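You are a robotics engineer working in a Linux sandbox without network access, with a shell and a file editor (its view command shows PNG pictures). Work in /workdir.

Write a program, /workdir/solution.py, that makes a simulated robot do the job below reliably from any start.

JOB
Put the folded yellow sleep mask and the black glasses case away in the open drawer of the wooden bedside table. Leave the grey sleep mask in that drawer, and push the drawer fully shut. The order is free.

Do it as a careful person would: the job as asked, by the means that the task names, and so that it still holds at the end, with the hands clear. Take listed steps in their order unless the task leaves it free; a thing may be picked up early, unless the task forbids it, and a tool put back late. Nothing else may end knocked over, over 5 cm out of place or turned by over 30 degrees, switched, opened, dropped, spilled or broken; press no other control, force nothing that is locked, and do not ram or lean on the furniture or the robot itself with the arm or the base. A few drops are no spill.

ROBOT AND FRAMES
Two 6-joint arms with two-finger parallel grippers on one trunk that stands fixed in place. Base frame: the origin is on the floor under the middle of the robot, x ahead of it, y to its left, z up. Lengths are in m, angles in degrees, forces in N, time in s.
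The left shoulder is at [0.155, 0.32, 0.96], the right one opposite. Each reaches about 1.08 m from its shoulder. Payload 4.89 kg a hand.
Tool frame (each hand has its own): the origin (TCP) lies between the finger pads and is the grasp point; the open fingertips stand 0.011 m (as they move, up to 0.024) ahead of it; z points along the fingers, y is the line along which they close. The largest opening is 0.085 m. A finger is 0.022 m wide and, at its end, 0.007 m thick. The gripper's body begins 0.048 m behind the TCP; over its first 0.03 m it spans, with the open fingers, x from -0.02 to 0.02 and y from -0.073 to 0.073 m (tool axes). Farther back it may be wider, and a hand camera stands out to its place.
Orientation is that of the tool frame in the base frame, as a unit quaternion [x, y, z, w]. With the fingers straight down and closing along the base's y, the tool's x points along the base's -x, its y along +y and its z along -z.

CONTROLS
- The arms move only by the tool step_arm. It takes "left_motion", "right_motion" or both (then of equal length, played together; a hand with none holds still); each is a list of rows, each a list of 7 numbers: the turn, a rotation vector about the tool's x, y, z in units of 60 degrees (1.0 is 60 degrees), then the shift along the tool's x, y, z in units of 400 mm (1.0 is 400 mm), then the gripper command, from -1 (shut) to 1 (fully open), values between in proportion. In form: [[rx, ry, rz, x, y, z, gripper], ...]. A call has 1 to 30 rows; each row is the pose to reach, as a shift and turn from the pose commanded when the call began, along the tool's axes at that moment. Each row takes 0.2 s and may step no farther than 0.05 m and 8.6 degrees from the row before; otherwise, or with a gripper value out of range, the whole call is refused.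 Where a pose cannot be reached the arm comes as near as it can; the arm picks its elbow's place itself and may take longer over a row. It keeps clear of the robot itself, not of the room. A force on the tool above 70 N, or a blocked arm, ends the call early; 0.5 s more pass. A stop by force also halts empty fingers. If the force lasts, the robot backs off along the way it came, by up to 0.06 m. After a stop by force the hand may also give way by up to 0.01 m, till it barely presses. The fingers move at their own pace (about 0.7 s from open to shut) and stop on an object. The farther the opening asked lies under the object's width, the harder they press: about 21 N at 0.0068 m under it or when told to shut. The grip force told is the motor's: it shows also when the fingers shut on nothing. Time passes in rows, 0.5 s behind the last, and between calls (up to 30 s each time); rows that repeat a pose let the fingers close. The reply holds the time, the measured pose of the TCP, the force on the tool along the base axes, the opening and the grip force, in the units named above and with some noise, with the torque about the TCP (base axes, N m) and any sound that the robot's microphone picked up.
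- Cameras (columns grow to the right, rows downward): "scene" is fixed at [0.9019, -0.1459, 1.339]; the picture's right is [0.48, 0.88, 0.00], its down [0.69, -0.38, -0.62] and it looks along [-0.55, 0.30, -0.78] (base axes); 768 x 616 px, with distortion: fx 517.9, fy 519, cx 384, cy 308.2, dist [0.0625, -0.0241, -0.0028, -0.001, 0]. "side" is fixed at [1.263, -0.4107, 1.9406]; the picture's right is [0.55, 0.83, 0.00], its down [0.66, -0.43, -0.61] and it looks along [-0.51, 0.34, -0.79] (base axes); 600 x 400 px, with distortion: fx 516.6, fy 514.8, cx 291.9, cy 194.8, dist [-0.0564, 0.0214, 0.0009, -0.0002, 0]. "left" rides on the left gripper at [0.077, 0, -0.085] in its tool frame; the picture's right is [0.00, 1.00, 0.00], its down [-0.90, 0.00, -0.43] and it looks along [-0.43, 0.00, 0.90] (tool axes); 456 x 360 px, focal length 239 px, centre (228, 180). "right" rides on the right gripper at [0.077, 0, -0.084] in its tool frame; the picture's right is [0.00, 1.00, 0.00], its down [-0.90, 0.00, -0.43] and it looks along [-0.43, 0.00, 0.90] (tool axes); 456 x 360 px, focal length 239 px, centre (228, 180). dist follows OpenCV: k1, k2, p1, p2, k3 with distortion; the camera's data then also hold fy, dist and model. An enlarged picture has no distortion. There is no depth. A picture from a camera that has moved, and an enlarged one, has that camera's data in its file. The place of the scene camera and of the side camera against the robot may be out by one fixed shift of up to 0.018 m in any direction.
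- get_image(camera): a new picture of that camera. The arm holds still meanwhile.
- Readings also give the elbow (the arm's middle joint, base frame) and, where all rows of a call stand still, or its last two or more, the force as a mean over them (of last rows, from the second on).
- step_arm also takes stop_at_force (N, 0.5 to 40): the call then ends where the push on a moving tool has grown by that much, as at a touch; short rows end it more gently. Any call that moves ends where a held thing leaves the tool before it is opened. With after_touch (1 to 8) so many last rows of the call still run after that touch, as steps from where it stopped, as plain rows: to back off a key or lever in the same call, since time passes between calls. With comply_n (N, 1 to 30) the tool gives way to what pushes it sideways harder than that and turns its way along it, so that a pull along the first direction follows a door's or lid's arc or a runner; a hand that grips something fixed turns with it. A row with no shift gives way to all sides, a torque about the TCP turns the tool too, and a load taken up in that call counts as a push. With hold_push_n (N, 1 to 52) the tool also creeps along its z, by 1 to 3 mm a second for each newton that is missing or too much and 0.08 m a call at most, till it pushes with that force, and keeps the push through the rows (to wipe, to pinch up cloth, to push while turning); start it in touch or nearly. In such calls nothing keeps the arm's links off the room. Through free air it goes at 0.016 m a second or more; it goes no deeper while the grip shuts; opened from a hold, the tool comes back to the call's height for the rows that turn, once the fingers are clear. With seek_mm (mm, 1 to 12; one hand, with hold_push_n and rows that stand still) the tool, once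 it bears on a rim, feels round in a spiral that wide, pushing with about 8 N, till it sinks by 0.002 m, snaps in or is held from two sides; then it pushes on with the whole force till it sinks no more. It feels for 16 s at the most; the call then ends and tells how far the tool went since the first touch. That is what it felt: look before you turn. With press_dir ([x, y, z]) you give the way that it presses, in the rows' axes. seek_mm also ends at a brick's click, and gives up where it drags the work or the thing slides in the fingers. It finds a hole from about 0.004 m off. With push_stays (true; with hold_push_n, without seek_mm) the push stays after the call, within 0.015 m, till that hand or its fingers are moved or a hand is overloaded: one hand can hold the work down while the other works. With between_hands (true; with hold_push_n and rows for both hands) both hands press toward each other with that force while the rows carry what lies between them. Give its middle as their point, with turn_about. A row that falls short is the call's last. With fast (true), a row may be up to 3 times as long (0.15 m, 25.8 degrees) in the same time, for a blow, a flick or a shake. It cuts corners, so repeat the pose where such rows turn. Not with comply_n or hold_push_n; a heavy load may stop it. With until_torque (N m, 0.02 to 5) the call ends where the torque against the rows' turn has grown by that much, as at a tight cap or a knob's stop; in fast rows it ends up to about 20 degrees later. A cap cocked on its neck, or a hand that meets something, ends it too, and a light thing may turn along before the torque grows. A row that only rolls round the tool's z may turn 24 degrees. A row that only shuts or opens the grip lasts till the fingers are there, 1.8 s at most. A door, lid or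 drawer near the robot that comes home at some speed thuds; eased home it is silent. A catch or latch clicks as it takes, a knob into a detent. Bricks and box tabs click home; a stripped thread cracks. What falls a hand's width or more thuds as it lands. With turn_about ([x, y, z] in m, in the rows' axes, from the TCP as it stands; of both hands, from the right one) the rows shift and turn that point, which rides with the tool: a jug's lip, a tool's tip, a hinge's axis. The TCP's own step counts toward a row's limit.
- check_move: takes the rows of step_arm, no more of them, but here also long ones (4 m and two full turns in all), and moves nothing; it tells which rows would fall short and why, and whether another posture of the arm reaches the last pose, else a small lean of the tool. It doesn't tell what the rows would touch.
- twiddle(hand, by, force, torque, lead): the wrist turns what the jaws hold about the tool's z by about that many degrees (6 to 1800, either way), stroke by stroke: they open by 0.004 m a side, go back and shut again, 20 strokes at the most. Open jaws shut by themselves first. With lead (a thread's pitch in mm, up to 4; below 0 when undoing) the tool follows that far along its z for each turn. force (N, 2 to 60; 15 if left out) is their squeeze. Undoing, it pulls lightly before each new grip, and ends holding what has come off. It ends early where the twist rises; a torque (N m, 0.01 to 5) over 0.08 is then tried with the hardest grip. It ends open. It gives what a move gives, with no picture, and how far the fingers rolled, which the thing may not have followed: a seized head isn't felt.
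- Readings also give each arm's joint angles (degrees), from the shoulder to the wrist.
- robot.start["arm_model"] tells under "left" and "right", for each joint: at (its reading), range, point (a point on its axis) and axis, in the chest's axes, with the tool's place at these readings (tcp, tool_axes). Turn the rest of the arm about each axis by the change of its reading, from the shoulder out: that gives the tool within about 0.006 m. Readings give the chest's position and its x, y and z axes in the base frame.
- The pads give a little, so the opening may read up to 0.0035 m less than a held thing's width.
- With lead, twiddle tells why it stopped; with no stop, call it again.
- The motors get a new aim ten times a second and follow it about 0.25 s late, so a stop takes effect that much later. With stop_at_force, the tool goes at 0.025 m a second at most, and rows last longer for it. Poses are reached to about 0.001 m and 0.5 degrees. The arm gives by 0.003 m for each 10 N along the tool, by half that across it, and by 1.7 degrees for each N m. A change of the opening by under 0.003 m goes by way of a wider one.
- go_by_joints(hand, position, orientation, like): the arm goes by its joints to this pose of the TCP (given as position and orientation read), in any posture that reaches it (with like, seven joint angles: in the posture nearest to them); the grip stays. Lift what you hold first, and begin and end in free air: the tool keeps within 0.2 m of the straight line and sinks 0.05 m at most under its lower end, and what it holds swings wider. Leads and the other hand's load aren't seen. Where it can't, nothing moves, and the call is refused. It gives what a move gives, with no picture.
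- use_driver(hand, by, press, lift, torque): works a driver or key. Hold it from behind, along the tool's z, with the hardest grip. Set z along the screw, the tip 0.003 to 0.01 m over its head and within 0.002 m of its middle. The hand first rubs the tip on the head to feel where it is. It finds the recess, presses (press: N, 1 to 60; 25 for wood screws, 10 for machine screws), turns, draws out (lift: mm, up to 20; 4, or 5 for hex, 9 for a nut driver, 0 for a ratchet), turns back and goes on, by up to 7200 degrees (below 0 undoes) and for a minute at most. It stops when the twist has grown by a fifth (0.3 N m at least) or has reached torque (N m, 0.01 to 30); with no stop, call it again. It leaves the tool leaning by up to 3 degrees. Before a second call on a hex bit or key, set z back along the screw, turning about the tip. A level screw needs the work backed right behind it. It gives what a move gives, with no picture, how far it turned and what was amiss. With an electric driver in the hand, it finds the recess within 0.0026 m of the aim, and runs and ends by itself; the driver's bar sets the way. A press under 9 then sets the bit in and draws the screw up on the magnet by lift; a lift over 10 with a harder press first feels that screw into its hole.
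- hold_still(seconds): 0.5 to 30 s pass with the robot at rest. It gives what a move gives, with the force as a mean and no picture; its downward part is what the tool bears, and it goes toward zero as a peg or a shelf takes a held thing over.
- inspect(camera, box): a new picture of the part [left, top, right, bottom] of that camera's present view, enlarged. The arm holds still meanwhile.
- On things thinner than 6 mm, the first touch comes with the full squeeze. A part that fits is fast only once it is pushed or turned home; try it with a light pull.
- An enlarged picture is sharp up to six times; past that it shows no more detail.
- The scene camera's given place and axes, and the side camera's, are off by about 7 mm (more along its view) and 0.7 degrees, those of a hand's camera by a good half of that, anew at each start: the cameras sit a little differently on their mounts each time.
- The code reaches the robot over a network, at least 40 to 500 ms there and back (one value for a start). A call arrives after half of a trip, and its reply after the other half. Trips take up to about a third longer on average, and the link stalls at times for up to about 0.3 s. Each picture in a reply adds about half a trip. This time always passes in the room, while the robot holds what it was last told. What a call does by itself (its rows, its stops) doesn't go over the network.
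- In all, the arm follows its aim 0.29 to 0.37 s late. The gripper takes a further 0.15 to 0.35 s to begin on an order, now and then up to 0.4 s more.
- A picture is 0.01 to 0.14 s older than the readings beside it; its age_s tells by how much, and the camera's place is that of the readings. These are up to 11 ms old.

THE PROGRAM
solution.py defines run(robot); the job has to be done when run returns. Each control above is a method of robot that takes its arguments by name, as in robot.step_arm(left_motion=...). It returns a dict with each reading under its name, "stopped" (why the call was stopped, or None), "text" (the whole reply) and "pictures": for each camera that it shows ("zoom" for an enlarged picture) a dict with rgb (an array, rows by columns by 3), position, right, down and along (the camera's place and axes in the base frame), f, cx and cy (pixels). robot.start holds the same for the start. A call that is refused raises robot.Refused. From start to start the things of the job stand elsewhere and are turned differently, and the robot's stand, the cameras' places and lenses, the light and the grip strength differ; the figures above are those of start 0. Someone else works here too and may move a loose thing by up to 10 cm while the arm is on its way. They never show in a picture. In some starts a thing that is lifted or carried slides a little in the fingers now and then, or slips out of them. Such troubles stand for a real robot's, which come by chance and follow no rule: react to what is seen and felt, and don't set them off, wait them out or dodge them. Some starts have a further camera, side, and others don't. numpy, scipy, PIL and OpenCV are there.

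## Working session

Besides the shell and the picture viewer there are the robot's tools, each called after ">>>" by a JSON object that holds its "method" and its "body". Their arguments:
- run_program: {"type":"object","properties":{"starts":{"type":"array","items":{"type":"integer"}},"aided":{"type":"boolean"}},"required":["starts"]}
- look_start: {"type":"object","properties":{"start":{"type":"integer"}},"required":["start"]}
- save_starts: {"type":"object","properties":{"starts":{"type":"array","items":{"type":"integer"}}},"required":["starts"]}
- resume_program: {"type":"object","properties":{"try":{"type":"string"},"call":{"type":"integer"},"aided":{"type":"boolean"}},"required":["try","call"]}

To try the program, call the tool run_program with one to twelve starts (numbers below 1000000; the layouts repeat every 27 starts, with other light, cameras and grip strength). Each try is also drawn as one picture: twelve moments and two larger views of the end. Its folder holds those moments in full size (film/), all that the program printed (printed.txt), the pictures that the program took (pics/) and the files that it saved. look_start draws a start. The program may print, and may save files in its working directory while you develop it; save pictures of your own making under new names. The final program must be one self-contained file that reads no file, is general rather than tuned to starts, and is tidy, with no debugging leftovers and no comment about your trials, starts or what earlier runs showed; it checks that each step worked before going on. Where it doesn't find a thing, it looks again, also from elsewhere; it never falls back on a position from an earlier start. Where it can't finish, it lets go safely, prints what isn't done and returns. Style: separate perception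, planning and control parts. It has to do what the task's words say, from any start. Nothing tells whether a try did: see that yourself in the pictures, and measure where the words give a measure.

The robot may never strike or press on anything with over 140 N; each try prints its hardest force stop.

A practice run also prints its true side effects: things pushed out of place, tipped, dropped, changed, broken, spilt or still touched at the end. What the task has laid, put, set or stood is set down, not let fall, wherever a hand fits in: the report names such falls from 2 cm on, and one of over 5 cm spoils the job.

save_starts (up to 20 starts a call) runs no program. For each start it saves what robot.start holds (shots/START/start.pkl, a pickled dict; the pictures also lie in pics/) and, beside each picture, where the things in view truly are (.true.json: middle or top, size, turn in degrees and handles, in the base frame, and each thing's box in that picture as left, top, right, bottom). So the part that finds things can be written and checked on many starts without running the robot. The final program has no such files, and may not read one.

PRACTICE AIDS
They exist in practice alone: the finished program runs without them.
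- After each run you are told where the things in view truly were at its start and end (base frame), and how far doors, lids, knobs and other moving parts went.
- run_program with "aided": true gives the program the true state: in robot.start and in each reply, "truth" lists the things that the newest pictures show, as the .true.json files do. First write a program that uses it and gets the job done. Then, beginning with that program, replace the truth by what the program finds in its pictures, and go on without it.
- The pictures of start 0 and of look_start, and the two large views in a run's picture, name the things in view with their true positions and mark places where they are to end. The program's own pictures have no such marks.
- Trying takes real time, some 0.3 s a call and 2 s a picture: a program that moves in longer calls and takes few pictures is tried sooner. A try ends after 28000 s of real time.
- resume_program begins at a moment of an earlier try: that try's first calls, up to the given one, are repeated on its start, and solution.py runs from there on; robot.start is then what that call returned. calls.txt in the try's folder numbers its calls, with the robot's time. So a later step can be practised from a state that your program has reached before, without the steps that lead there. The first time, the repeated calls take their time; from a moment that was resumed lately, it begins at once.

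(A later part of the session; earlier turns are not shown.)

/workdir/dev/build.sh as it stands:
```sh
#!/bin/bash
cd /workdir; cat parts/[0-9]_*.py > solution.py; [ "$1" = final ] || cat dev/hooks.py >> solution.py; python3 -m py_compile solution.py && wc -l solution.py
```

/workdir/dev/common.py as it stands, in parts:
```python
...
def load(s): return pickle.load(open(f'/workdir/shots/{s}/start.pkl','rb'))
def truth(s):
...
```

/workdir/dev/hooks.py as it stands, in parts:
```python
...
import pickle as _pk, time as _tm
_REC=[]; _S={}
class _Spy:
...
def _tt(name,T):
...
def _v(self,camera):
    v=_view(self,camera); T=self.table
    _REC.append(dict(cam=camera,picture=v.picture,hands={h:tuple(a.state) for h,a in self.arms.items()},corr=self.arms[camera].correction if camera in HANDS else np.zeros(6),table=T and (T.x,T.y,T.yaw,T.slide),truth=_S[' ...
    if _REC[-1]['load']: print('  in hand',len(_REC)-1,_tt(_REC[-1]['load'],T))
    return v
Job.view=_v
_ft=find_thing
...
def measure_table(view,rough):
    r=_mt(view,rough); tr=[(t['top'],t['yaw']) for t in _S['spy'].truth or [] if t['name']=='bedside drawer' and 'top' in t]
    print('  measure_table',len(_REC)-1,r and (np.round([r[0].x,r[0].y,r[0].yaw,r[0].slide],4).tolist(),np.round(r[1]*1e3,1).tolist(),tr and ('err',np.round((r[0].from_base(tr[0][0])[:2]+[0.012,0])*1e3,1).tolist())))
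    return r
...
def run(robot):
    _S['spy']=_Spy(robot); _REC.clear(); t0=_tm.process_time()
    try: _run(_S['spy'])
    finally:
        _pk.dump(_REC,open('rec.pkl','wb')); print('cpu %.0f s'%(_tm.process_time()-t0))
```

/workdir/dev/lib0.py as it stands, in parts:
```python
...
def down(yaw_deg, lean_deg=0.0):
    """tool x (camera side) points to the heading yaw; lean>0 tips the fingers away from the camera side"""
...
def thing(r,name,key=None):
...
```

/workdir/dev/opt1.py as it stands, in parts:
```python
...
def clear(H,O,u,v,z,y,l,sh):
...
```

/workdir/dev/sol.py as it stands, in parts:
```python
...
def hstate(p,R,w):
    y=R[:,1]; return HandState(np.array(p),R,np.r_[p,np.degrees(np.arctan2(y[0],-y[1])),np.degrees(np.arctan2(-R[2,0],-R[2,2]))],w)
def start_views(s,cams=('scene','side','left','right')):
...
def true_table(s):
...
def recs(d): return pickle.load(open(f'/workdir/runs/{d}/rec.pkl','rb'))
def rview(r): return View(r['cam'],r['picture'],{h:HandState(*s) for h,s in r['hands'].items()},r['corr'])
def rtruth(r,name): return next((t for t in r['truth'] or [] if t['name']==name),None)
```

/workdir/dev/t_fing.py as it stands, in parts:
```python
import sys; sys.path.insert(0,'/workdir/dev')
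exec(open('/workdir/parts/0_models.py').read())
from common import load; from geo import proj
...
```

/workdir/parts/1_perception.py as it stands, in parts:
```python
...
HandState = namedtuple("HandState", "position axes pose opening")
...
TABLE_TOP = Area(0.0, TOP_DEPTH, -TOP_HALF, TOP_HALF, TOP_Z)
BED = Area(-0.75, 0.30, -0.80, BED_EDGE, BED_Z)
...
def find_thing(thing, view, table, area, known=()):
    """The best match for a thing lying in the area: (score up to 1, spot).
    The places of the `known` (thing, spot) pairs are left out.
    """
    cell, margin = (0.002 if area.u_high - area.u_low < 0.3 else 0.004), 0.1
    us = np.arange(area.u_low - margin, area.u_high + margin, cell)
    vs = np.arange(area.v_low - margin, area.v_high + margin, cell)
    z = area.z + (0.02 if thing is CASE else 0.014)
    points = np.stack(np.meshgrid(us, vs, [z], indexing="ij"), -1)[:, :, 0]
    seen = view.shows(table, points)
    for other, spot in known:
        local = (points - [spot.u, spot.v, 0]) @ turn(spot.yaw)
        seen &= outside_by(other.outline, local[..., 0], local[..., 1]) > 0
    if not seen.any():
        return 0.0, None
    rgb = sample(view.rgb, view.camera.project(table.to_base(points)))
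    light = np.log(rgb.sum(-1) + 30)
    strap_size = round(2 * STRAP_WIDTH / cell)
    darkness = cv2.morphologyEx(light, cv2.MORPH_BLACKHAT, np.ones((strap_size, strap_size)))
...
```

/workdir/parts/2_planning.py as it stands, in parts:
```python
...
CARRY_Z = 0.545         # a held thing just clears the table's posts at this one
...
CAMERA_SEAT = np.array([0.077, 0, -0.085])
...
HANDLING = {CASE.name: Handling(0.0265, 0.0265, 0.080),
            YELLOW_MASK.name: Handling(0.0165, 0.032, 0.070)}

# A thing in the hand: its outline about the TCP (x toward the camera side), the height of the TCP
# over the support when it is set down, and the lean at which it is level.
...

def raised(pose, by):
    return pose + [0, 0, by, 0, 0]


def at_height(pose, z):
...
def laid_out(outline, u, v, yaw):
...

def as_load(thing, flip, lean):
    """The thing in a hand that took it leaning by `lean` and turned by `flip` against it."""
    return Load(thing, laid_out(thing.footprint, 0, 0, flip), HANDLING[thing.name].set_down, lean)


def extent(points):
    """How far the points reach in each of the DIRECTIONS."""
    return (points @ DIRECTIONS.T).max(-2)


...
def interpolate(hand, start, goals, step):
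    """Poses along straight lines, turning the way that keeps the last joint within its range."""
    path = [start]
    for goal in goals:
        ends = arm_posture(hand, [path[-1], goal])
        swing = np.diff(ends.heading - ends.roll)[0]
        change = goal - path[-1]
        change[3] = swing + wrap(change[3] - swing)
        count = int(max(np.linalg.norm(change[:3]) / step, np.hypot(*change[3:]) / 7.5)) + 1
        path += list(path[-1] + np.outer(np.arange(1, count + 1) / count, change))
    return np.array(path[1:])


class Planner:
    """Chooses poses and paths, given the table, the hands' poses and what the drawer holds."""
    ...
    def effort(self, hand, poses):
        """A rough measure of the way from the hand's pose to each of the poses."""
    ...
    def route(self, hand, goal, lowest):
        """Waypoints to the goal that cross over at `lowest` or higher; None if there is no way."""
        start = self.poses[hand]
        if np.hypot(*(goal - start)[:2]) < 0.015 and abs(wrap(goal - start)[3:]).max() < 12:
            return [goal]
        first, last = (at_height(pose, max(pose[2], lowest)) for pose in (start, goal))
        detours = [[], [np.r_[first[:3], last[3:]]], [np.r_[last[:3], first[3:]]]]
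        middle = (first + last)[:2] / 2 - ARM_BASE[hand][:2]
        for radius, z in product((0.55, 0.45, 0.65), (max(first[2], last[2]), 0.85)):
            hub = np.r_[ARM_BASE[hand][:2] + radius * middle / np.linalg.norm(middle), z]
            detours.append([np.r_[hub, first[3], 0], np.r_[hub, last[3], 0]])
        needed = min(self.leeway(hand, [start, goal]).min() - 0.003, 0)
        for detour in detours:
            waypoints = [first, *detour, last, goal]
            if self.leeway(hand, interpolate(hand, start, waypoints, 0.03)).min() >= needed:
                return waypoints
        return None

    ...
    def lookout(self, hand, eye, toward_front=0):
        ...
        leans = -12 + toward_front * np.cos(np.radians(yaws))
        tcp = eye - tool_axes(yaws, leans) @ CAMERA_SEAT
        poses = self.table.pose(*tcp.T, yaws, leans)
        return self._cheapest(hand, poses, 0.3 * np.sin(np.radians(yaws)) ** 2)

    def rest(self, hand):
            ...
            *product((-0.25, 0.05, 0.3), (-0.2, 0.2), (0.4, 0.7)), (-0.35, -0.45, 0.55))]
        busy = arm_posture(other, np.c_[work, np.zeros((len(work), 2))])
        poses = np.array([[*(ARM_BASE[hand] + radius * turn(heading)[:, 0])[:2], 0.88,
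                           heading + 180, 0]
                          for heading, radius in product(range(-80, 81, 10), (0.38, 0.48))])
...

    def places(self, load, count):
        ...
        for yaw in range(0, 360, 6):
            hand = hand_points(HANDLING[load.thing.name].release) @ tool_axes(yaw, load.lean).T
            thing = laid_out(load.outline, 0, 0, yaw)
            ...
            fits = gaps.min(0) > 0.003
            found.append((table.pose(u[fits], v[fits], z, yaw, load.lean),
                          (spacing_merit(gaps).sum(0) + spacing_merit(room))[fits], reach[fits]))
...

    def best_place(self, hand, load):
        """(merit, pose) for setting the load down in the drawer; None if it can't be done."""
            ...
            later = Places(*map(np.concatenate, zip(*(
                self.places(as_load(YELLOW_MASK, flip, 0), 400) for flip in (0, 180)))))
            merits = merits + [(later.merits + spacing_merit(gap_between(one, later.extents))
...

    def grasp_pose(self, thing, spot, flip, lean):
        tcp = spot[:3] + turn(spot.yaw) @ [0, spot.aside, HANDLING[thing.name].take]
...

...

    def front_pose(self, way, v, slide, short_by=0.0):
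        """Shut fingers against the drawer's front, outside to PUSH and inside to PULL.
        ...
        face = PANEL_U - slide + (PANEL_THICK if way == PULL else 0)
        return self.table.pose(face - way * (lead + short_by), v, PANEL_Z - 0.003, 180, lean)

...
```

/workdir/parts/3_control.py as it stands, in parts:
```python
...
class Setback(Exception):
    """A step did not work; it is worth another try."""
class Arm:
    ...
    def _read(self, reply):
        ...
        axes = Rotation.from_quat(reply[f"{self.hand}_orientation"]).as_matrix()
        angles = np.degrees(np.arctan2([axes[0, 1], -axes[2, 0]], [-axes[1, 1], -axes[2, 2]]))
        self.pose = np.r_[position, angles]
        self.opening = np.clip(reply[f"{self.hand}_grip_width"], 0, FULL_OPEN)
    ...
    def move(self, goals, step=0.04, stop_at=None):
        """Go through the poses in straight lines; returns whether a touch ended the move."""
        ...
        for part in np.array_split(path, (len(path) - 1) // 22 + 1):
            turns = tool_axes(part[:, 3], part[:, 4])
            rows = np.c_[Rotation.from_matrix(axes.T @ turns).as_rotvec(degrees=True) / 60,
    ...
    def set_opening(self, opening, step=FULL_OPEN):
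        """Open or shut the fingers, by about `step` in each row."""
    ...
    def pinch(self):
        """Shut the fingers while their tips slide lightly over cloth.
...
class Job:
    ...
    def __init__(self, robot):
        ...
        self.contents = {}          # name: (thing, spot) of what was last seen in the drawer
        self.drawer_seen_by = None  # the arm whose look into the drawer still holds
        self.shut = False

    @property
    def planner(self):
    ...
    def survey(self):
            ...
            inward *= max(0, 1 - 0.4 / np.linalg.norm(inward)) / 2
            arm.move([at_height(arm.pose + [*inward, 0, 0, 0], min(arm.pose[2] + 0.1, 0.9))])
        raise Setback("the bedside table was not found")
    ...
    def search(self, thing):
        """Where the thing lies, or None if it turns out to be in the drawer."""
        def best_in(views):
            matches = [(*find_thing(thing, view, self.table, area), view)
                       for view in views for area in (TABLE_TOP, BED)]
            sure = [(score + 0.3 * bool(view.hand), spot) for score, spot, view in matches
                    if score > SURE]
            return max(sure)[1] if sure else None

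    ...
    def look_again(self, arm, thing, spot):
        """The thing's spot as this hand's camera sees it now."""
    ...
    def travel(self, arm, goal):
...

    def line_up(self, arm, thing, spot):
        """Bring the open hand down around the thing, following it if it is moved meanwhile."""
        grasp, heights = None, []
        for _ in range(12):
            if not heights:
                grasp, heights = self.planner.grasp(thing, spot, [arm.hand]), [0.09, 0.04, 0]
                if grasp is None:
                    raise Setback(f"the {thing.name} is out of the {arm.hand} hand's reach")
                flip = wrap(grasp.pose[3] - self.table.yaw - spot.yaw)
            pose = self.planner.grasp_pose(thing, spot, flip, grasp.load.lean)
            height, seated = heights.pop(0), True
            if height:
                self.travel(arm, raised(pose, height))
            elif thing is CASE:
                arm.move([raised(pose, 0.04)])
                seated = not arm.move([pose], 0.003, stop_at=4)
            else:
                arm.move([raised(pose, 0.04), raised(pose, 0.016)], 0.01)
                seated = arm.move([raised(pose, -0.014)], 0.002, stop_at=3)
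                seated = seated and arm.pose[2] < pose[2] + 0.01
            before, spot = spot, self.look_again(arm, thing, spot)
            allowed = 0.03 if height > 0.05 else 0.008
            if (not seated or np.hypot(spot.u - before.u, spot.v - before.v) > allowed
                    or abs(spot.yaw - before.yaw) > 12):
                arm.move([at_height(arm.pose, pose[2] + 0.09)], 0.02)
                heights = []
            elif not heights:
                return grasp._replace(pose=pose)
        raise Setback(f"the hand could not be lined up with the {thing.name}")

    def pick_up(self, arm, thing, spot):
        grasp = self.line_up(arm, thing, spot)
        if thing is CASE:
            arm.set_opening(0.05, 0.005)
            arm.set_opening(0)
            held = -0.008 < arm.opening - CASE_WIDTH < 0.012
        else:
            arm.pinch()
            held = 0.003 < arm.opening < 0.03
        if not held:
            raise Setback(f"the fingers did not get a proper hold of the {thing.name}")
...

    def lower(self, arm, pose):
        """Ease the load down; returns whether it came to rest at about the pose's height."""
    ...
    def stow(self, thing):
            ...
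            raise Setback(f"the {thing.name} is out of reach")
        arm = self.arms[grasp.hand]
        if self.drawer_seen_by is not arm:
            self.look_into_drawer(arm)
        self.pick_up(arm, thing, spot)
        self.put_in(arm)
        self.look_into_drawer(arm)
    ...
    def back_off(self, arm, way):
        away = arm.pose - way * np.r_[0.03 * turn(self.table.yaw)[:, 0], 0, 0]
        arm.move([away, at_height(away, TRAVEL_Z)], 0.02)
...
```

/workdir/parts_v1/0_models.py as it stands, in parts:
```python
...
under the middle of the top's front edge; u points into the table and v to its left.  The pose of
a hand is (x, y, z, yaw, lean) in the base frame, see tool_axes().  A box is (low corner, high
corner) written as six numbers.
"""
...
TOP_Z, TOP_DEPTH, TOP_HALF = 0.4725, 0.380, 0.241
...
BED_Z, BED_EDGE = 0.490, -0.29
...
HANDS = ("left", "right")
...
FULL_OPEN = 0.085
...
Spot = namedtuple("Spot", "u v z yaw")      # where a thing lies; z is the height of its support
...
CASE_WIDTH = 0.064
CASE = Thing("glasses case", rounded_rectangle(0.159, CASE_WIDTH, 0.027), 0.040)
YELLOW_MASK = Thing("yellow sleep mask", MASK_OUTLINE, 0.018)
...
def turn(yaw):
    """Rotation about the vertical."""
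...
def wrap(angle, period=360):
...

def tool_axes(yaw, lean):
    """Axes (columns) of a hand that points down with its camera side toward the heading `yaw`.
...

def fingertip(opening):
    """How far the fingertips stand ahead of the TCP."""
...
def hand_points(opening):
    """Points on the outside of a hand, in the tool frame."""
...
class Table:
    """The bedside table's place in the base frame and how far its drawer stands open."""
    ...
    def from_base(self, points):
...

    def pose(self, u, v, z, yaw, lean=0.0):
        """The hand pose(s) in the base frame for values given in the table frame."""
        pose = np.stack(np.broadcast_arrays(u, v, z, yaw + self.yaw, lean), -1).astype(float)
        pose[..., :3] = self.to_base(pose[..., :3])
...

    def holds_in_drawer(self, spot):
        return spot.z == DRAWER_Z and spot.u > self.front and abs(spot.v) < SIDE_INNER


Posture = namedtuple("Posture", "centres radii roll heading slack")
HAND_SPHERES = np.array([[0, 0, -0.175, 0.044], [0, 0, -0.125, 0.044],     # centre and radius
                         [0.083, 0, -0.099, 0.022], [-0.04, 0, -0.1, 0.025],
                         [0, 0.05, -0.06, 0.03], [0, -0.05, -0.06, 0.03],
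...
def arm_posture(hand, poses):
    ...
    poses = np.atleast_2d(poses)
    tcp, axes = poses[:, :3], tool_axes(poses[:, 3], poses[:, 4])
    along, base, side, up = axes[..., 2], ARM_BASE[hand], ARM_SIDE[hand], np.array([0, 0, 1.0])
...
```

>>> {"method": "run_program", "body": {"starts": [2,4,12,21], "aided": true}}

```text
start 2: the program ran to its end; ended at 294 s after 96 calls; force stops 0; side effects: none; picture: runs/020_start2/film.png
truly, at the start (base frame, m): yellow sleep mask middle [0.541, -0.205, 0.498]; bedside drawer top [0.511, 0.294, 0.307], turned -45.0 degrees; glasses case middle [0.618, 0.473, 0.493], turned -137.0 degrees; bedside drawer middle [0.493, 0.276, 0.338], slid to 0.198 (shut 0.0, open 0.27)
truly, at the end (base frame, m): yellow sleep mask middle [0.663, 0.432, 0.315]; glasses case middle [0.671, 0.332, 0.327], turned 8.0 degrees; bedside drawer middle [0.633, 0.416, 0.338], slid to 0.0 (shut 0.0, open 0.27); grey sleep mask middle [0.534, 0.423, 0.315]
truly, parts that move: bedside drawer slides from 0 (shut) to 270 (open) mm: 198 at the start, -0 to 257.9 on the way, 0 at the end
0 l n=14 {'stop': 3} T=[-0.0782, -0.0005, 0.3384] w=0.0098 F=[0.5, 0.0, 1.2] stopped in row 12 (left hand): touch; the commande 
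  in hand 31 TRUE [-0.0656, -0.0102, 0.329] yaw False tilt None z 0.356
   [81] 232.4 l n=10  T=[-0.0783, -0.0004, 0.3382] w=0.0703 F=[-0.1, 0.3, 0.1]  
   [82] 236.6 l n=17 {'stop': 12} T=[-0.078, 0.0004, 0.4222] w=0.0703 F=[-0.2, -0.6, -0.4]  
   [83] 240.6 l n=16 {'stop': 12} T=[-0.0788, 0.0004, 0.4914] w=0.0703 F=[-0.4, 0.0, 0.1]  
   [84] 242.3 l n=5  T=[-0.0795, -0.0016, 0.5817] w=0.0703 F=[0.1, 0.5, 1.3]  
   [85] 245.3 l n=11  T=[-0.0115, 0.002, 0.6595] w=0.0703 F=[-0.5, -0.3, 0.6]  
   [86] 247.5 l n=4  T=[-0.0115, 0.002, 0.6595] w=0.0853 F=[-0.2, -0.2, 0.0]  
  measure_table 32 ([0.5204, 0.3, 45.187, 0.257], [2.7, -1.2, 6.8, -0.1, 1.6, 1.1], ('err', [-58.3, 2.6]))
  find 32 glasses case 0.91 [-0.1335, -0.088, 0.307, 140.0, 0.0] TRUE [-0.1285, -0.0835, 0.327] yaw -37.2 tilt 0 z [0.307, 0.347]
  find 32 yellow sleep mask 0.84 [-0.0775, -0.002, 0.307, 326.0, 0.0] TRUE [-0.0647, -0.0073, 0.315] yaw False tilt None z 0.329
  find 32 grey sleep mask 0.93 [-0.1475, 0.078, 0.307, 184.0, 0.0] TRUE [-0.1612, 0.0771, 0.315] yaw False tilt None z 0.327
  find 32 glasses case 0.91 [-0.1335, -0.088, 0.307, 140.0, 0.0] TRUE [-0.1285, -0.0835, 0.327] yaw -37.2 tilt 0 z [0.307, 0.347]
  find 32 yellow sleep mask 0.84 [-0.0755, -0.002, 0.307, 324.0, 0.0] TRUE [-0.0647, -0.0073, 0.315] yaw False tilt None z 0.329
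  measure_case [-0.134, -0.0877, 0.307, 139.6121, 0.0]
  find 32 yellow sleep mask 0.84 [-0.0755, -0.002, 0.307, 324.0, 0.0] TRUE [-0.0647, -0.0073, 0.315] yaw False tilt None z 0.329
   [88] 263.9 l n=4  T=[-0.0105, 0.0047, 0.6595] w=0.0001 F=[-0.4, 0.5, -0.1]  
   [89] 267.6 l n=15  T=[-0.274, -0.0579, 0.4634] w=0.0001 F=[0.3, -0.5, -0.3]  
   [90] 271.0 l n=13 {'stop': 5} T=[-0.2794, -0.0627, 0.4086] w=0.0001 F=[0.6, 0.6, 0.0]  
   [91] 275.6 l n=19 {'stop': 20} T=[-0.1888, -0.0576, 0.4099] w=0.0001 F=[-1.9, -2.9, 0.2]  
   [92] 280.1 l n=19 {'stop': 20} T=[-0.1005, -0.0573, 0.4102] w=0.0001 F=[-2.6, -1.9, -2.0]  
   [93] 284.5 l n=18 {'stop': 20} T=[-0.0257, -0.0579, 0.4094] w=0.0001 F=[-2.0, -2.0, 0.2]  
   [94] 288.3 l n=15 {'stop': 10} T=[-0.0092, -0.059, 0.4094] w=0.0001 F=[-2.4, -3.2, 0.2]  
   [95] 290.1 l n=15 {'stop': 10} T=[-0.0094, -0.0589, 0.4092] w=0.0001 F=[-1.9, -1.8, 0.6] stopped in row 6 (left hand): touch; the commanded 
   [96] 293.5 l n=13  T=[-0.0406, -0.0579, 0.5795] w=0.0001 F=[1.1, 0.6, 0.5]  
cpu 82 s

start 4: the program ran to its end; ended at 287 s after 93 calls; force stops 0; side effects: none; picture: runs/020_start4/film.png
truly, at the start (base frame, m): yellow sleep mask middle [0.576, -0.311, 0.498]; bedside drawer top [0.547, 0.188, 0.307], turned -45.0 degrees; glasses case middle [0.661, 0.197, 0.493], turned -67.0 degrees; bedside drawer middle [0.529, 0.17, 0.338], slid to 0.198 (shut 0.0, open 0.27)
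truly, at the end (base frame, m): yellow sleep mask middle [0.695, 0.334, 0.315]; glasses case middle [0.69, 0.222, 0.327], turned 170.0 degrees; bedside drawer middle [0.669, 0.31, 0.338], slid to 0.0 (shut 0.0, open 0.27); grey sleep mask middle [0.57, 0.316, 0.315]
truly, parts that move: bedside drawer slides from 0 (shut) to 270 (open) mm: 198 at the start, -0 to 260.6 on the way, 0 at the end
7 r n=15 {'stop': 3} T=[-0.0756, -0.0151, 0.3381] w=0.0092 F=[-0.5, -0.9, 2.0] stopped in row 14 (right hand): touch; the command 
  in hand 28 TRUE [-0.0646, -0.0046, 0.33] yaw False tilt None z 0.359
   [78] 227.7 r n=10  T=[-0.0758, -0.0148, 0.338] w=0.0703 F=[0.1, -0.1, -0.2]  
   [79] 231.8 r n=17 {'stop': 12} T=[-0.0752, -0.0144, 0.4225] w=0.0703 F=[0.0, 0.0, -0.4]  
   [80] 235.7 r n=16 {'stop': 12} T=[-0.0756, -0.015, 0.4923] w=0.0703 F=[0.1, 0.7, 0.0]  
   [81] 237.4 r n=5  T=[-0.0751, -0.0121, 0.5806] w=0.0703 F=[0.0, 0.0, 0.4]  
   [82] 240.4 r n=11  T=[-0.0159, -0.0027, 0.6585] w=0.0703 F=[0.9, 0.5, -0.6]  
   [83] 242.3 r n=4  T=[-0.0158, -0.0026, 0.6585] w=0.0851 F=[0.6, 0.1, -0.1]  
  measure_table 29 ([0.5556, 0.1948, 44.9792, 0.2581], [-2.5, 2.0, -3.3, -0.7, -0.4, -0.6], ('err', [-61.9, 0.5]))
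  find 29 glasses case 0.85 [-0.1426, -0.076, 0.307, 124.0, 0.0] TRUE [-0.1467, -0.0752, 0.327] yaw 125.0 tilt 1 z [0.306, 0.348]
  find 29 yellow sleep mask 0.83 [-0.0726, -0.012, 0.307, 52.0, 0.0] TRUE [-0.0633, -0.0002, 0.315] yaw False tilt None z 0.33
  find 29 grey sleep mask 0.95 [-0.1486, 0.076, 0.307, 182.0, 0.0] TRUE [-0.1651, 0.0761, 0.315] yaw False tilt None z 0.327
  find 29 glasses case 0.85 [-0.1426, -0.076, 0.307, 124.0, 0.0] TRUE [-0.1467, -0.0752, 0.327] yaw 125.0 tilt 1 z [0.306, 0.348]
  find 29 yellow sleep mask 0.82 [-0.0726, -0.012, 0.307, 52.0, 0.0] TRUE [-0.0633, -0.0002, 0.315] yaw False tilt None z 0.33
  measure_case [-0.1429, -0.0726, 0.307, 126.0114, 0.0]
  find 29 yellow sleep mask 0.82 [-0.0726, -0.012, 0.307, 52.0, 0.0] TRUE [-0.0633, -0.0002, 0.315] yaw False tilt None z 0.33
   [85] 258.4 r n=4  T=[-0.0159, -0.0024, 0.6585] w=0.0000 F=[-0.3, 0.2, 0.1]  
   [86] 262.0 r n=14  T=[-0.2809, 0.0557, 0.4599] w=0.0000 F=[0.0, -0.3, -0.1]  
   [87] 265.3 r n=13 {'stop': 5} T=[-0.2739, 0.0637, 0.4117] w=0.0000 F=[-0.6, -0.4, 0.0]  
   [88] 269.8 r n=19 {'stop': 20} T=[-0.1847, 0.0595, 0.4103] w=0.0000 F=[-3.4, -2.5, -0.3]  
   [89] 274.1 r n=18 {'stop': 20} T=[-0.1014, 0.0586, 0.4101] w=0.0000 F=[-3.2, -2.8, -1.4]  
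   [90] 278.4 r n=18 {'stop': 20} T=[-0.0269, 0.0587, 0.4099] w=0.0000 F=[-0.7, -4.4, 0.2]  
   [91] 282.4 r n=16 {'stop': 10} T=[-0.0101, 0.0592, 0.4104] w=0.0000 F=[-1.7, -2.6, 0.5]  
   [92] 284.0 r n=15 {'stop': 10} T=[-0.01, 0.0593, 0.4104] w=0.0000 F=[-0.6, -1.2, -0.7] stopped in row 5 (right hand): touch; the commande 
   [93] 287.3 r n=13  T=[-0.0399, 0.0594, 0.582] w=0.0000 F=[1.2, 0.3, 1.0]  
cpu 75 s

start 12: the program ran to its end; ended at 267 s after 86 calls; force stops 0; side effects: none; picture: runs/020_start12/film.png
truly, at the start (base frame, m): yellow sleep mask middle [0.435, -0.169, 0.498]; bedside drawer top [0.406, 0.329, 0.307], turned -45.0 degrees; glasses case middle [0.565, 0.503, 0.493], turned 166.0 degrees; bedside drawer middle [0.387, 0.311, 0.338], slid to 0.198 (shut 0.0, open 0.27)
truly, at the end (base frame, m): yellow sleep mask middle [0.556, 0.454, 0.315]; glasses case middle [0.547, 0.343, 0.327], turned 171.0 degrees; bedside drawer middle [0.527, 0.451, 0.338], slid to 0.0 (shut 0.0, open 0.27); grey sleep mask middle [0.428, 0.458, 0.315]
truly, parts that move: bedside drawer slides from 0 (shut) to 270 (open) mm: 198 at the start, -0 to 259.8 on the way, 0 at the end
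.7 l n=13 {'stop': 3} T=[-0.086, -0.0304, 0.3379] w=0.0093 F=[0.4, 0.7, 1.5] stopped in row 12 (left hand): touch; the commande 
  in hand 27 TRUE [-0.0755, -0.0198, 0.329] yaw False tilt None z 0.356
   [71] 205.7 l n=10  T=[-0.086, -0.0305, 0.3376] w=0.0702 F=[0.4, -0.2, 1.2]  
   [72] 209.9 l n=17 {'stop': 12} T=[-0.0853, -0.0309, 0.4228] w=0.0706 F=[0.1, 0.5, 0.3]  
   [73] 213.9 l n=16 {'stop': 12} T=[-0.086, -0.0311, 0.4926] w=0.0706 F=[0.3, -0.5, 0.2]  
   [74] 215.7 l n=5  T=[-0.0863, -0.0307, 0.5805] w=0.0706 F=[0.3, 0.7, -0.2]  
   [75] 218.8 l n=11  T=[-0.0158, 0.0001, 0.6604] w=0.0706 F=[-0.2, -0.2, 0.0]  
   [76] 220.8 l n=4  T=[-0.0158, 0.0001, 0.6604] w=0.0851 F=[-1.0, 0.4, 0.6]  
  measure_table 28 ([0.4123, 0.3348, 44.7484, 0.2588], [1.1, 1.3, -5.6, -1.5, -0.0, -1.1], ('err', [-58.8, 0.1]))
  find 28 glasses case 0.80 [-0.1593, -0.09, 0.307, 126.0, 0.0] TRUE [-0.1581, -0.0908, 0.327] yaw 126.3 tilt 1 z [0.306, 0.348]
  find 28 yellow sleep mask 0.86 [-0.0853, -0.03, 0.307, 54.0, 0.0] TRUE [-0.0735, -0.0183, 0.315] yaw False tilt None z 0.33
  find 28 grey sleep mask 0.94 [-0.1493, 0.076, 0.307, 182.0, 0.0] TRUE [-0.1623, 0.0753, 0.315] yaw False tilt None z 0.327
  find 28 glasses case 0.80 [-0.1593, -0.09, 0.307, 126.0, 0.0] TRUE [-0.1581, -0.0908, 0.327] yaw 126.3 tilt 1 z [0.306, 0.348]
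  find 28 yellow sleep mask 0.86 [-0.0853, -0.03, 0.307, 54.0, 0.0] TRUE [-0.0735, -0.0183, 0.315] yaw False tilt None z 0.33
  find 28 glasses case 0.80 [-0.1593, -0.09, 0.307, 126.0, 0.0] TRUE [-0.1581, -0.0908, 0.327] yaw 126.3 tilt 1 z [0.306, 0.348]
  measure_case [-0.1613, -0.0906, 0.307, 126.9226, 0.0]
   [78] 236.5 l n=4  T=[-0.0153, 0.0001, 0.6604] w=0.0001 F=[0.0, 0.1, -0.4]  
   [79] 240.3 l n=15  T=[-0.2758, -0.1203, 0.4589] w=0.0001 F=[-0.2, 0.6, -0.3]  
   [80] 243.5 l n=12 {'stop': 5} T=[-0.2789, -0.1192, 0.4104] w=0.0001 F=[0.0, 0.1, -0.5]  
   [81] 248.2 l n=19 {'stop': 20} T=[-0.1896, -0.1205, 0.4091] w=0.0001 F=[-3.2, -3.7, 1.6]  
   [82] 252.8 l n=19 {'stop': 20} T=[-0.1009, -0.1189, 0.4084] w=0.0001 F=[-2.4, -1.6, -1.3]  
   [83] 257.2 l n=18 {'stop': 20} T=[-0.0257, -0.1193, 0.4082] w=0.0001 F=[-2.2, -3.3, 0.5]  
   [84] 261.1 l n=15 {'stop': 10} T=[-0.011, -0.1199, 0.4093] w=0.0001 F=[-1.7, -3.1, -0.6]  
   [85] 263.6 l n=15 {'stop': 10} T=[-0.0071, -0.12, 0.41] w=0.0001 F=[-1.1, -0.7, -0.8] stopped in row 9 (left hand): touch; the commanded 
   [86] 267.0 l n=13  T=[-0.0367, -0.1195, 0.5807] w=0.0001 F=[0.3, -0.4, 0.1]  
cpu 65 s

start 21: the program ran to its end; ended at 147 s after 91 calls; force stops 0; side effects: none; picture: runs/020_start21/film.png
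truly, at the start (base frame, m): yellow sleep mask middle [0.438, -0.877, 0.498]; bedside drawer top [0.769, -0.504, 0.307], turned -90.0 degrees; glasses case middle [0.949, -0.482, 0.493], turned 49.0 degrees; bedside drawer middle [0.744, -0.504, 0.338], slid to 0.198 (shut 0.0, open 0.27)
truly, at the end (base frame, m): yellow sleep mask middle [0.438, -0.877, 0.498]; bedside drawer top [0.709, -0.504, 0.307], turned -90.0 degrees; glasses case middle [0.983, -0.538, 0.493], turned 48.0 degrees; bedside drawer middle [0.684, -0.504, 0.338], slid to 0.2579 (shut 0.0, open 0.27); grey sleep mask middle [0.618, -0.429, 0.315]
truly, parts that move: bedside drawer slides from 0 (shut) to 270 (open) mm: 198 at the start, 198 to 257.9 on the way, 257.9 at the end
 0.4725, 48.0, 0.0] TRUE [0.1974, -0.0295, 0.493] yaw 48.1 tilt 15 z [0.466, 0.52]
  find 43 glasses case 0.57 [0.188, -0.025, 0.4725, 40.0, 0.0] TRUE [0.1974, -0.0295, 0.493] yaw 48.1 tilt 15 z [0.466, 0.52]
Setback: the glasses case is out of reach.
   [74] 129.0 r n=4  T=[0.1654, 0.0192, 0.5906] w=0.0850 F=[0.3, -0.1, -0.1]  
   [75] 130.5 r n=3  T=[0.1654, 0.0192, 0.5906] w=0.0850 F=[0.4, -0.3, -0.2]  
  find 47 glasses case 0.89 [0.192, -0.033, 0.4725, 50.0, 0.0] TRUE [0.1974, -0.0295, 0.493] yaw 48.1 tilt 15 z [0.466, 0.52]
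  find 47 glasses case 0.55 [0.094, -0.292, 0.49, 4.0, 0.0] TRUE [0.1974, -0.0295, 0.493] yaw 48.1 tilt 15 z [0.466, 0.52]
  find 47 glasses case 0.74 [0.196, -0.041, 0.4725, 48.0, 0.0] TRUE [0.1974, -0.0295, 0.493] yaw 48.1 tilt 15 z [0.466, 0.52]
  find 47 glasses case 0.57 [0.188, -0.025, 0.4725, 40.0, 0.0] TRUE [0.1974, -0.0295, 0.493] yaw 48.1 tilt 15 z [0.466, 0.52]
Setback: the glasses case is out of reach.
   [80] 136.4 r n=4  T=[0.1654, 0.0192, 0.5906] w=0.0850 F=[0.1, -0.4, 0.4]  
   [81] 137.9 r n=3  T=[0.1654, 0.0192, 0.5906] w=0.0850 F=[0.3, 0.1, -0.2]  
  find 51 glasses case 0.89 [0.192, -0.033, 0.4725, 50.0, 0.0] TRUE [0.1974, -0.0295, 0.493] yaw 48.1 tilt 15 z [0.466, 0.52]
  find 51 glasses case 0.55 [0.094, -0.292, 0.49, 6.0, 0.0] TRUE [0.1974, -0.0295, 0.493] yaw 48.1 tilt 15 z [0.466, 0.52]
  find 51 glasses case 0.75 [0.196, -0.041, 0.4725, 48.0, 0.0] TRUE [0.1974, -0.0295, 0.493] yaw 48.1 tilt 15 z [0.466, 0.52]
  find 51 glasses case 0.57 [0.188, -0.025, 0.4725, 40.0, 0.0] TRUE [0.1974, -0.0295, 0.493] yaw 48.1 tilt 15 z [0.466, 0.52]
Setback: the glasses case is out of reach.
   [86] 143.8 r n=4  T=[0.1654, 0.0192, 0.5906] w=0.0850 F=[-0.1, -1.0, 1.0]  
   [87] 145.3 r n=3  T=[0.1654, 0.0192, 0.5906] w=0.0850 F=[0.7, 0.0, 0.0]  
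  find 55 glasses case 0.89 [0.192, -0.033, 0.4725, 50.0, 0.0] TRUE [0.1974, -0.0295, 0.493] yaw 48.1 tilt 15 z [0.466, 0.52]
  find 55 glasses case 0.55 [0.094, -0.292, 0.49, 6.0, 0.0] TRUE [0.1974, -0.0295, 0.493] yaw 48.1 tilt 15 z [0.466, 0.52]
  find 55 glasses case 0.74 [0.196, -0.041, 0.4725, 48.0, 0.0] TRUE [0.1974, -0.0295, 0.493] yaw 48.1 tilt 15 z [0.466, 0.52]
  find 55 glasses case 0.57 [0.188, -0.025, 0.4725, 40.0, 0.0] TRUE [0.1974, -0.0295, 0.493] yaw 48.1 tilt 15 z [0.466, 0.52]
Setback: the glasses case is out of reach.
Not done: the glasses case is not in the drawer.
Not done: the yellow sleep mask is not in the drawer.
Not done: the drawer is not shut.
cpu 54 s
```

```bash
cd /workdir && cp -r parts parts_v2 && python3 - <<'E'
def sub(f,a,b,n=1):
    s=open(f).read(); assert s.count(a)>=1,(f,a); open(f,'w').write(s.replace(a,b) if n==0 else s.replace(a,b,n))
def cut(f,a,b,new):
    s=open(f).read(); i=s.index(a); j=s.index(b,i) if b else len(s); open(f,'w').write(s[:i]+new+s[j:])
M,P,L,C=['parts/'+x for x in('0_models.py','1_perception.py','2_planning.py','3_control.py')]
sub(M,"a hand is (x, y, z, yaw, lean) in the base frame, see tool_axes().  A box is (low corner, high\ncorner) written as six numbers.","a hand is (x, y, z, yaw, cant, lean) in the base frame, see tool_axes().  A box is (low corner,\nhigh corner) written as six numbers.")
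cut(M,'def tool_axes(','def fingertip(','''def tool_axes(angles):
    """Axes (columns) of a hand for the angles (yaw, cant, lean).

    It points down with its camera side toward the heading `yaw`; `cant` tips the fingers to the
    left of that heading and `lean` tips them away from the camera side.
    """
    return Rotation.from_euler("ZXY", angles, degrees=True).as_matrix() * [1, -1, -1]


def tool_angles(axes):
    return Rotation.from_matrix(axes * [1, -1, -1]).as_euler("ZXY", degrees=True)


''')
sub(M,"def pose(self, u, v, z, yaw, lean=0.0):","def pose(self, u, v, z, yaw, cant=0.0, lean=0.0):")
sub(M,"yaw + self.yaw, lean), -1)","yaw + self.yaw, cant, lean), -1)")
sub(M,"tool_axes(poses[:, 3], poses[:, 4])","tool_axes(poses[:, 3:])")
cut(M,'''
    def holds_in_drawer''','''

Posture =''','')
cut(L,'# A thing in the hand:','def raised(','''# How the hand takes a thing: turned by `flip` against it, tilted, and shifted `along` its length.
Grip = namedtuple("Grip", "flip cant lean along", defaults=[0, 0, 0])
# A thing in the hand: its outline about the TCP (x toward the camera side) and the height of the
# TCP over the support when it is set down.
Load = namedtuple("Load", "thing outline height")
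Places = namedtuple("Places", "poses merits extents")


''')
sub(L,"return pose + [0, 0, by, 0, 0]",'''return pose + [0, 0, by, 0, 0, 0]


def drawn_back(pose, by):
    """The pose moved back along the fingers."""
    return pose - by * np.r_[tool_axes(pose[3:])[:, 2], 0, 0, 0]''')
cut(L,'def as_load(','def extent(','''def as_load(thing, flip):
    return Load(thing, laid_out(thing.footprint, 0, 0, flip), HANDLING[thing.name].set_down)


''')
sub(L,"np.hypot(*change[3:]) / 7.5)","np.linalg.norm(change[3:]) / 7)")
sub(L,"[np.r_[hub, first[3], 0], np.r_[hub, last[3], 0]]","[np.r_[hub, first[3], 0, 0], np.r_[hub, last[3], 0, 0]]")
sub(L,'''        tcp = eye - tool_axes(yaws, leans) @ CAMERA_SEAT
        poses = self.table.pose(*tcp.T, yaws, leans)''','''        tcp = eye - tool_axes(np.c_[yaws, 0 * yaws, leans]) @ CAMERA_SEAT
        poses = self.table.pose(*tcp.T, yaws, 0, leans)''')
sub(L,"np.zeros((len(work), 2))","np.zeros((len(work), 3))")
sub(L,"heading + 180, 0]","heading + 180, 0, 0]")
sub(L,"tool_axes(yaw, load.lean).T","tool_axes([yaw, 0, 0]).T")
sub(L,"z, yaw, load.lean),","z, yaw),")
sub(L,"as_load(YELLOW_MASK, flip, 0)","as_load(YELLOW_MASK, flip)")
cut(L,'    def grasp_pose(','    def front_pose(','''    def grasp_pose(self, thing, spot, grip):
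        height = HANDLING[thing.name].take
        if thing is CASE:
            hand = hand_points(CASE_WIDTH) @ tool_axes([0, grip.cant, grip.lean]).T
            height = max(height, 0.002 - hand[:, 2].min())
        tcp = spot[:3] + turn(spot.yaw) @ [grip.along, spot.aside, height]
        return self.table.pose(*tcp, spot.yaw + grip.flip, grip.cant, grip.lean)

    def _grasp_leeway(self, hand, pose):
        return self.leeway(hand, [pose, drawn_back(pose, 0.09)], False).min()

    def grasp(self, thing, spot, hands):
        """(hand, grip) for taking the thing, upright if that can be; None if it is out of reach."""
        options = []
        for hand, flip in product(hands, (0, 180)):
            pose = self.grasp_pose(thing, spot, Grip(flip))
            leeway = self._grasp_leeway(hand, pose)
            place = leeway > 0.003 and self.best_place(hand, as_load(thing, flip))
            if place:
                worth = place[0] + 0.3 * min(leeway, 0.05) - 0.003 * self.effort(hand, pose)[0]
                options.append((worth, hand, Grip(flip)))
        return max(options)[1:] if options else self._tilted_grasp(thing, spot, hands)

    def _tilted_grasp(self, thing, spot, hands):
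        tilts = [(0, lean, 0) for lean in (-16, -8, 8, 16)]
        if thing is CASE:
            tilts = list(product((-20, -10, 0, 10, 20), (-30, -15, 0, 15), (-0.04, 0, 0.04)))
        options = []
        for hand, flip, tilt in product(hands, (0, 180), tilts):
            grip = Grip(flip, *tilt)
            leeway = self._grasp_leeway(hand, self.grasp_pose(thing, spot, grip))
            awkwardness = abs(grip.cant) / 20 + abs(grip.lean) / 100 + abs(grip.along) * 10
            if leeway > 0 and any(tilt):
                options.append((100 * min(leeway, 0.012) - awkwardness, hand, grip))
        return max(options)[1:] if options else None

    def nearer_pose(self, hand, pose):
        """Where on the table's top to leave what is held at `pose`, to take it again upright."""
        u, v = np.array(list(product((0.09, 0.13), np.arange(-0.12, 0.121, 0.04)))).T
        poses = self.table.pose(u, v, pose[2], pose[3] - self.table.yaw)
        worth = (np.minimum(self.leeway(hand, poses, False), 0.04)
                 - 0.02 * np.linalg.norm((poses - pose)[:, :2], axis=1))
        return np.r_[poses[worth.argmax(), :3], pose[3:]]

''')
sub(L,"PANEL_Z - 0.003, 180, lean)","PANEL_Z - 0.003, 180, 0, lean)")
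sub(C,'''        angles = np.degrees(np.arctan2([axes[0, 1], -axes[2, 0]], [-axes[1, 1], -axes[2, 2]]))
        self.pose = np.r_[position, angles]''','''        self.pose = np.r_[position, tool_angles(axes)]''')
sub(C,"tool_axes(part[:, 3], part[:, 4])","tool_axes(part[:, 3:])")
sub(C,"[*inward, 0, 0, 0]","[*inward, 0, 0, 0, 0]")
sub(C,"turn(self.table.yaw)[:, 0], 0, 0]","turn(self.table.yaw)[:, 0], 0, 0, 0]")
cut(C,'    def line_up(','    def lower(','''    def line_up(self, arm, thing, spot):
        """Bring the open hand down around the thing, following it if it is moved meanwhile."""
        gaps = []
        for _ in range(12):
            if not gaps:
                grasp = self.planner.grasp(thing, spot, [arm.hand])
                if grasp is None:
                    raise Setback(f"the {thing.name} is out of the {arm.hand} hand's reach")
                grip, gaps = grasp[1], [0.09, 0.04, 0]
            pose = self.planner.grasp_pose(thing, spot, grip)
            gap, seated = gaps.pop(0), True
            if gap > 0.05:
                self.travel(arm, drawn_back(pose, gap))
            elif gap:
                arm.move([drawn_back(arm.pose, 0), drawn_back(pose, gap)][1:], 0.02)
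            elif thing is CASE:
                arm.move([drawn_back(pose, 0.04)])
                seated = not arm.move([pose], 0.003, stop_at=4)
            else:
                arm.move([drawn_back(pose, 0.04), drawn_back(pose, 0.016)], 0.01)
                seated = arm.move([drawn_back(pose, -0.014)], 0.002, stop_at=3)
                seated = seated and arm.pose[2] < pose[2] + 0.01
            before, spot = spot, self.look_again(arm, thing, spot)
            allowed = 0.03 if gap > 0.05 else 0.008
            if (not seated or np.hypot(spot.u - before.u, spot.v - before.v) > allowed
                    or abs(spot.yaw - before.yaw) > 12):
                arm.move([drawn_back(arm.pose, 0.09 - gap)], 0.02)
                gaps = []
            elif not gaps:
                return grip
        raise Setback(f"the hand could not be lined up with the {thing.name}")

    def take_hold(self, arm, thing, grip):
        if thing is CASE:
            arm.set_opening(0.05, 0.005)
            arm.set_opening(0)
            held = -0.012 < arm.opening - CASE_WIDTH < 0.012
        else:
            arm.pinch()
            held = 0.003 < arm.opening < 0.03
        if not held:
            raise Setback(f"the fingers did not get a proper hold of the {thing.name}")
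        arm.load, arm.taken_at = as_load(thing, grip.flip), arm.pose

    def bring_nearer(self, arm):
        """Shift a thing that could only be reached at a slant to where the hand can be upright."""
        goal = self.planner.nearer_pose(arm.hand, arm.pose)
        arm.move([raised(arm.pose, 0.01), raised(goal, 0.01)], 0.01)
        arm.move([goal], 0.002, stop_at=3)
        arm.load = None
        arm.set_opening(FULL_OPEN, 0.005)
        arm.move([drawn_back(arm.pose, 0.09)], 0.01)

'''.replace("[drawn_back(arm.pose, 0), drawn_back(pose, gap)][1:]","[drawn_back(pose, gap)]"))
sub(C,'''        self.drawer_seen_by = None
        place = self.planner.best_place(arm.hand, arm.load)''','''        self.drawer_seen_by = None
        arm.move([at_height(arm.pose, max(CARRY_Z, arm.pose[2] + 0.035))], 0.01)
        self.view(arm.hand)
        place = self.planner.best_place(arm.hand, arm.load)''')
sub(C,"arm = self.arms[grasp.hand]","arm = self.arms[grasp[0]]")
sub(C,'''        self.pick_up(arm, thing, spot)
''','''        grip = self.line_up(arm, thing, spot)
        self.take_hold(arm, thing, grip)
        if thing is CASE and grip != Grip(grip.flip):
            self.bring_nearer(arm)
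            return
''')
sub(C,'''        def best_in(views):
            matches = [(*find_thing(thing, view, self.table, area), view)
                       for view in views for area in (TABLE_TOP, BED)]
''','''        def best_in(views):
            # From afar, the dark gap beside the bed can pass for the case.
            matches = [(*find_thing(thing, view, self.table, area), view)
                       for view, area in product(views, (TABLE_TOP, BED))
                       if view.hand or (thing, area) != (CASE, BED)]
'''.replace("(thing, area) != (CASE, BED)","thing is not CASE or area is not BED"))
sub(P,'''    for other, spot in known:''','''    if area.z == BED_Z:
        seen &= points[..., 1] < BED_EDGE - (0.02 if thing is CASE else -0.05)
    for other, spot in known:'''.replace("if area.z == BED_Z:\n        seen &= points[..., 1] < BED_EDGE - (0.02 if thing is CASE else -0.05)","if thing is CASE and area.z == BED_Z:\n        seen &= points[..., 1] < BED_EDGE - 0.02"))
s=open('dev/sol.py').read()
s=s.replace("y=R[:,1]; return HandState(np.array(p),R,np.r_[p,np.degrees(np.arctan2(y[0],-y[1])),np.degrees(np.arctan2(-R[2,0],-R[2,2]))],w)","return HandState(np.array(p),R,np.r_[p,tool_angles(R)],w)").replace("{h:HandState(*s) for","{h:hstate(s[0],s[1],s[3]) for")
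open('dev/sol.py','w').write(s)
E
cat > dev/t_reach.py <<'E'
from sol import *
import time
rng=np.random.default_rng(0)
Planner.best_place=lambda *a:(0,None)
for s in range(27):
    T=true_table(s); tr=truth(s); d=load(s); T=Table(T.x,T.y,T.yaw,0.26)
    poses={h:np.r_[d[h+'_position'],180,0,0] for h in HANDS}; P=Planner(T,poses,{})
    c=T.from_base(tr['glasses case']['centre']); yaw=tr['glasses case']['yaw']-T.yaw; m=T.from_base(tr['yellow sleep mask']['centre'])
    out=[]
    for thing,p0,z,y in((CASE,c,TOP_Z,yaw),(YELLOW_MASK,m+[.015,-.005,0],BED_Z,158)):
        res=''
        for r,a in [(0,0)]+[(r,a) for r in (0.065,0.1) for a in range(0,360,30)]:
            p=p0+r*turn(a)[:,0]
            if (thing is CASE and not(0.03<p[0]<0.35 and abs(p[1])<0.21)) or (thing is not CASE and p[1]>-0.32): res+=' '; continue
            g=P.grasp(thing,Spot(p[0],p[1],z,y),HANDS)
            res+='X' if g is None else (g[0][0] if g[1]==Grip(g[1].flip) else 'C' if g[1].cant else 'T')
        out.append(res)
    print(s,out,flush=True)
E
python3 dev/t_reach.py
```

```text
0 ['ll     lllllll     llllll', 'rrrr rrrrrrrrrr   rrrrrrr']
1 ['llllllllll llllllllll   l', 'rrrr rrrrrrrrrr   rrrrrrr']
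2 ['lllllllllllllllllllllllll', 'rrrr rrrrrrrrrr   rrrrrrr']
3 ['lTlllllllllll  lllllllll ', 'rrrr rrrrrrrrrr   rrrrrrr']
4 ['llllll   llllllll     lll', 'rrrr rrrrrrrrrr   rrrrrrr']
5 ['lllllllllllllllllllllllll', 'rrrr rrrrrrrrrr   rrrrrrr']
6 ['TTTTTllrrrTTTCXClllrrrrCC', 'rrrr lTTTTTrrrr   TXXXTrr']
7 ['lll   llllllll     llllll', 'rrrr rrrrrrrrrr   rrrrrrr']
8 ['lllllllllllllllllllllllll', 'rrrr rrrrrrrrrr   rrrrrrr']
9 ['lTlllllllllll  lllllllll ', 'rrrr rrrrrrrrrr   rrrrrrr']
10 ['lllllll lllllllllT   llll', 'rrrr rrrrrrrrrr   rrrrrrr']
11 ['lllll     lllllll     lll', 'rrrr rrrrrrrrrr   rrrrrrr']
12 ['lllllllllllllllllllllllll', 'rrrr rrrrrrrrrr   lrrrrrr']
13 ['lll   llllllll     llllll', 'rrrr rrrrrrrrrr   rrrrrrr']
14 ['llllllllllllllllll   llll', 'rrrr rrrrrrrrrr   rrrrrrr']
15 ['llllllllllllllllll   rlll', 'rrrr rrrrrrrrrr   rrrrrrr']
16 ['llllllllllllllllll   llll', 'rrrr rrrrrrrrrr   rrrrrrr']
17 ['lll   lllllllll   T lllll', 'rrrr rrrrrrrrrr   rrrrrrr']
18 ['llllllllllllllllll   llll', 'rrrr rrrrrrrrrr   rrrrrrr']
19 ['lllllllllllllllllllllllll', 'rrrr rrrrrrrrrr   rrrrrrr']
20 ['lllllll llllllll T   llll', 'rrrr rrrrrrrrrr   rrrrrrr']
21 ['TCTTrrrrrrTTCCCTrrrrrrTCC', 'rrrr rrrrrrrrrr   rrrrrrr']
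22 ['lllllllllllllllllllll   l', 'rrrr rrrrrrrrrr   rrrrrrr']
23 ['lTlllllllllll  lllllllll ', 'rrrr rrrrrrrrrr   rrrrrrr']
24 ['llllll   llllllll     lll', 'rrrr rrrrrrrrrr   rrrrrrr']
25 ['lllllllllllll Tlllllll TT', 'rrrr rrrrrrrrrr   rrrrrrr']
26 ['llllTT   llllll       lll', 'rrrr rrrrrrrrrr   rrrrrrr']
```

```bash
cd /workdir && sed -i 's/for lean in (-16, -8, 8, 16)\]/for lean in (-24, -16, -8, 8, 16)]/' parts/2_planning.py && python3 - <<'E'
s=open('/workdir/dev/hooks.py').read()
s=s.replace("_REC=[]; _S={}","""_REC=[]; _S={}; _LOG=[]
import builtins as _b
def print(*a):
    _LOG.append(' '.join(map(str,a)))
    if not _LOG[-1].startswith(' '): _b.print(_S['spy'].n,*a)""")
s=s.replace("_pk.dump(_REC,open('rec.pkl','wb'));","_pk.dump(_REC,open('rec.pkl','wb')); open('log.txt','w').write('\\n'.join(_LOG)+'\\n'); _b.print('sounds',[l.split()[0]+l[l.index('heard')+6:-2] for l in _LOG if 'heard' in l]);")
s=s.replace("_REC.clear();","_REC.clear(); _LOG.clear();")
s=s.replace("np.round((r[0].from_base(tr[0][0])[:2]+[0.012,0])*1e3,1)","np.round((r[0].from_base(tr[0][0])[:2]+[r[0].slide-0.186,0])*1e3,1)")
s=s.replace("    if _REC[-1]['load']: print('  in hand',len(_REC)-1,_tt(_REC[-1]['load'],T))","""    if _REC[-1]['load']:
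        a=self.arms[camera]; t=[t for t in _S['spy'].truth or [] if t['name']==_REC[-1]['load']]
        print('  in hand',len(_REC)-1,t and (np.round((t[0]['centre']-a.pose[:3])@a.state.axes*1e3,1).tolist(),'yaw' in t[0] and round(wrap(t[0]['yaw']-a.pose[3],180),1),t[0].get('tilt')))""")
open('/workdir/dev/hooks.py','w').write(s)
E
dev/build.sh
```

```text
1376 solution.py
```

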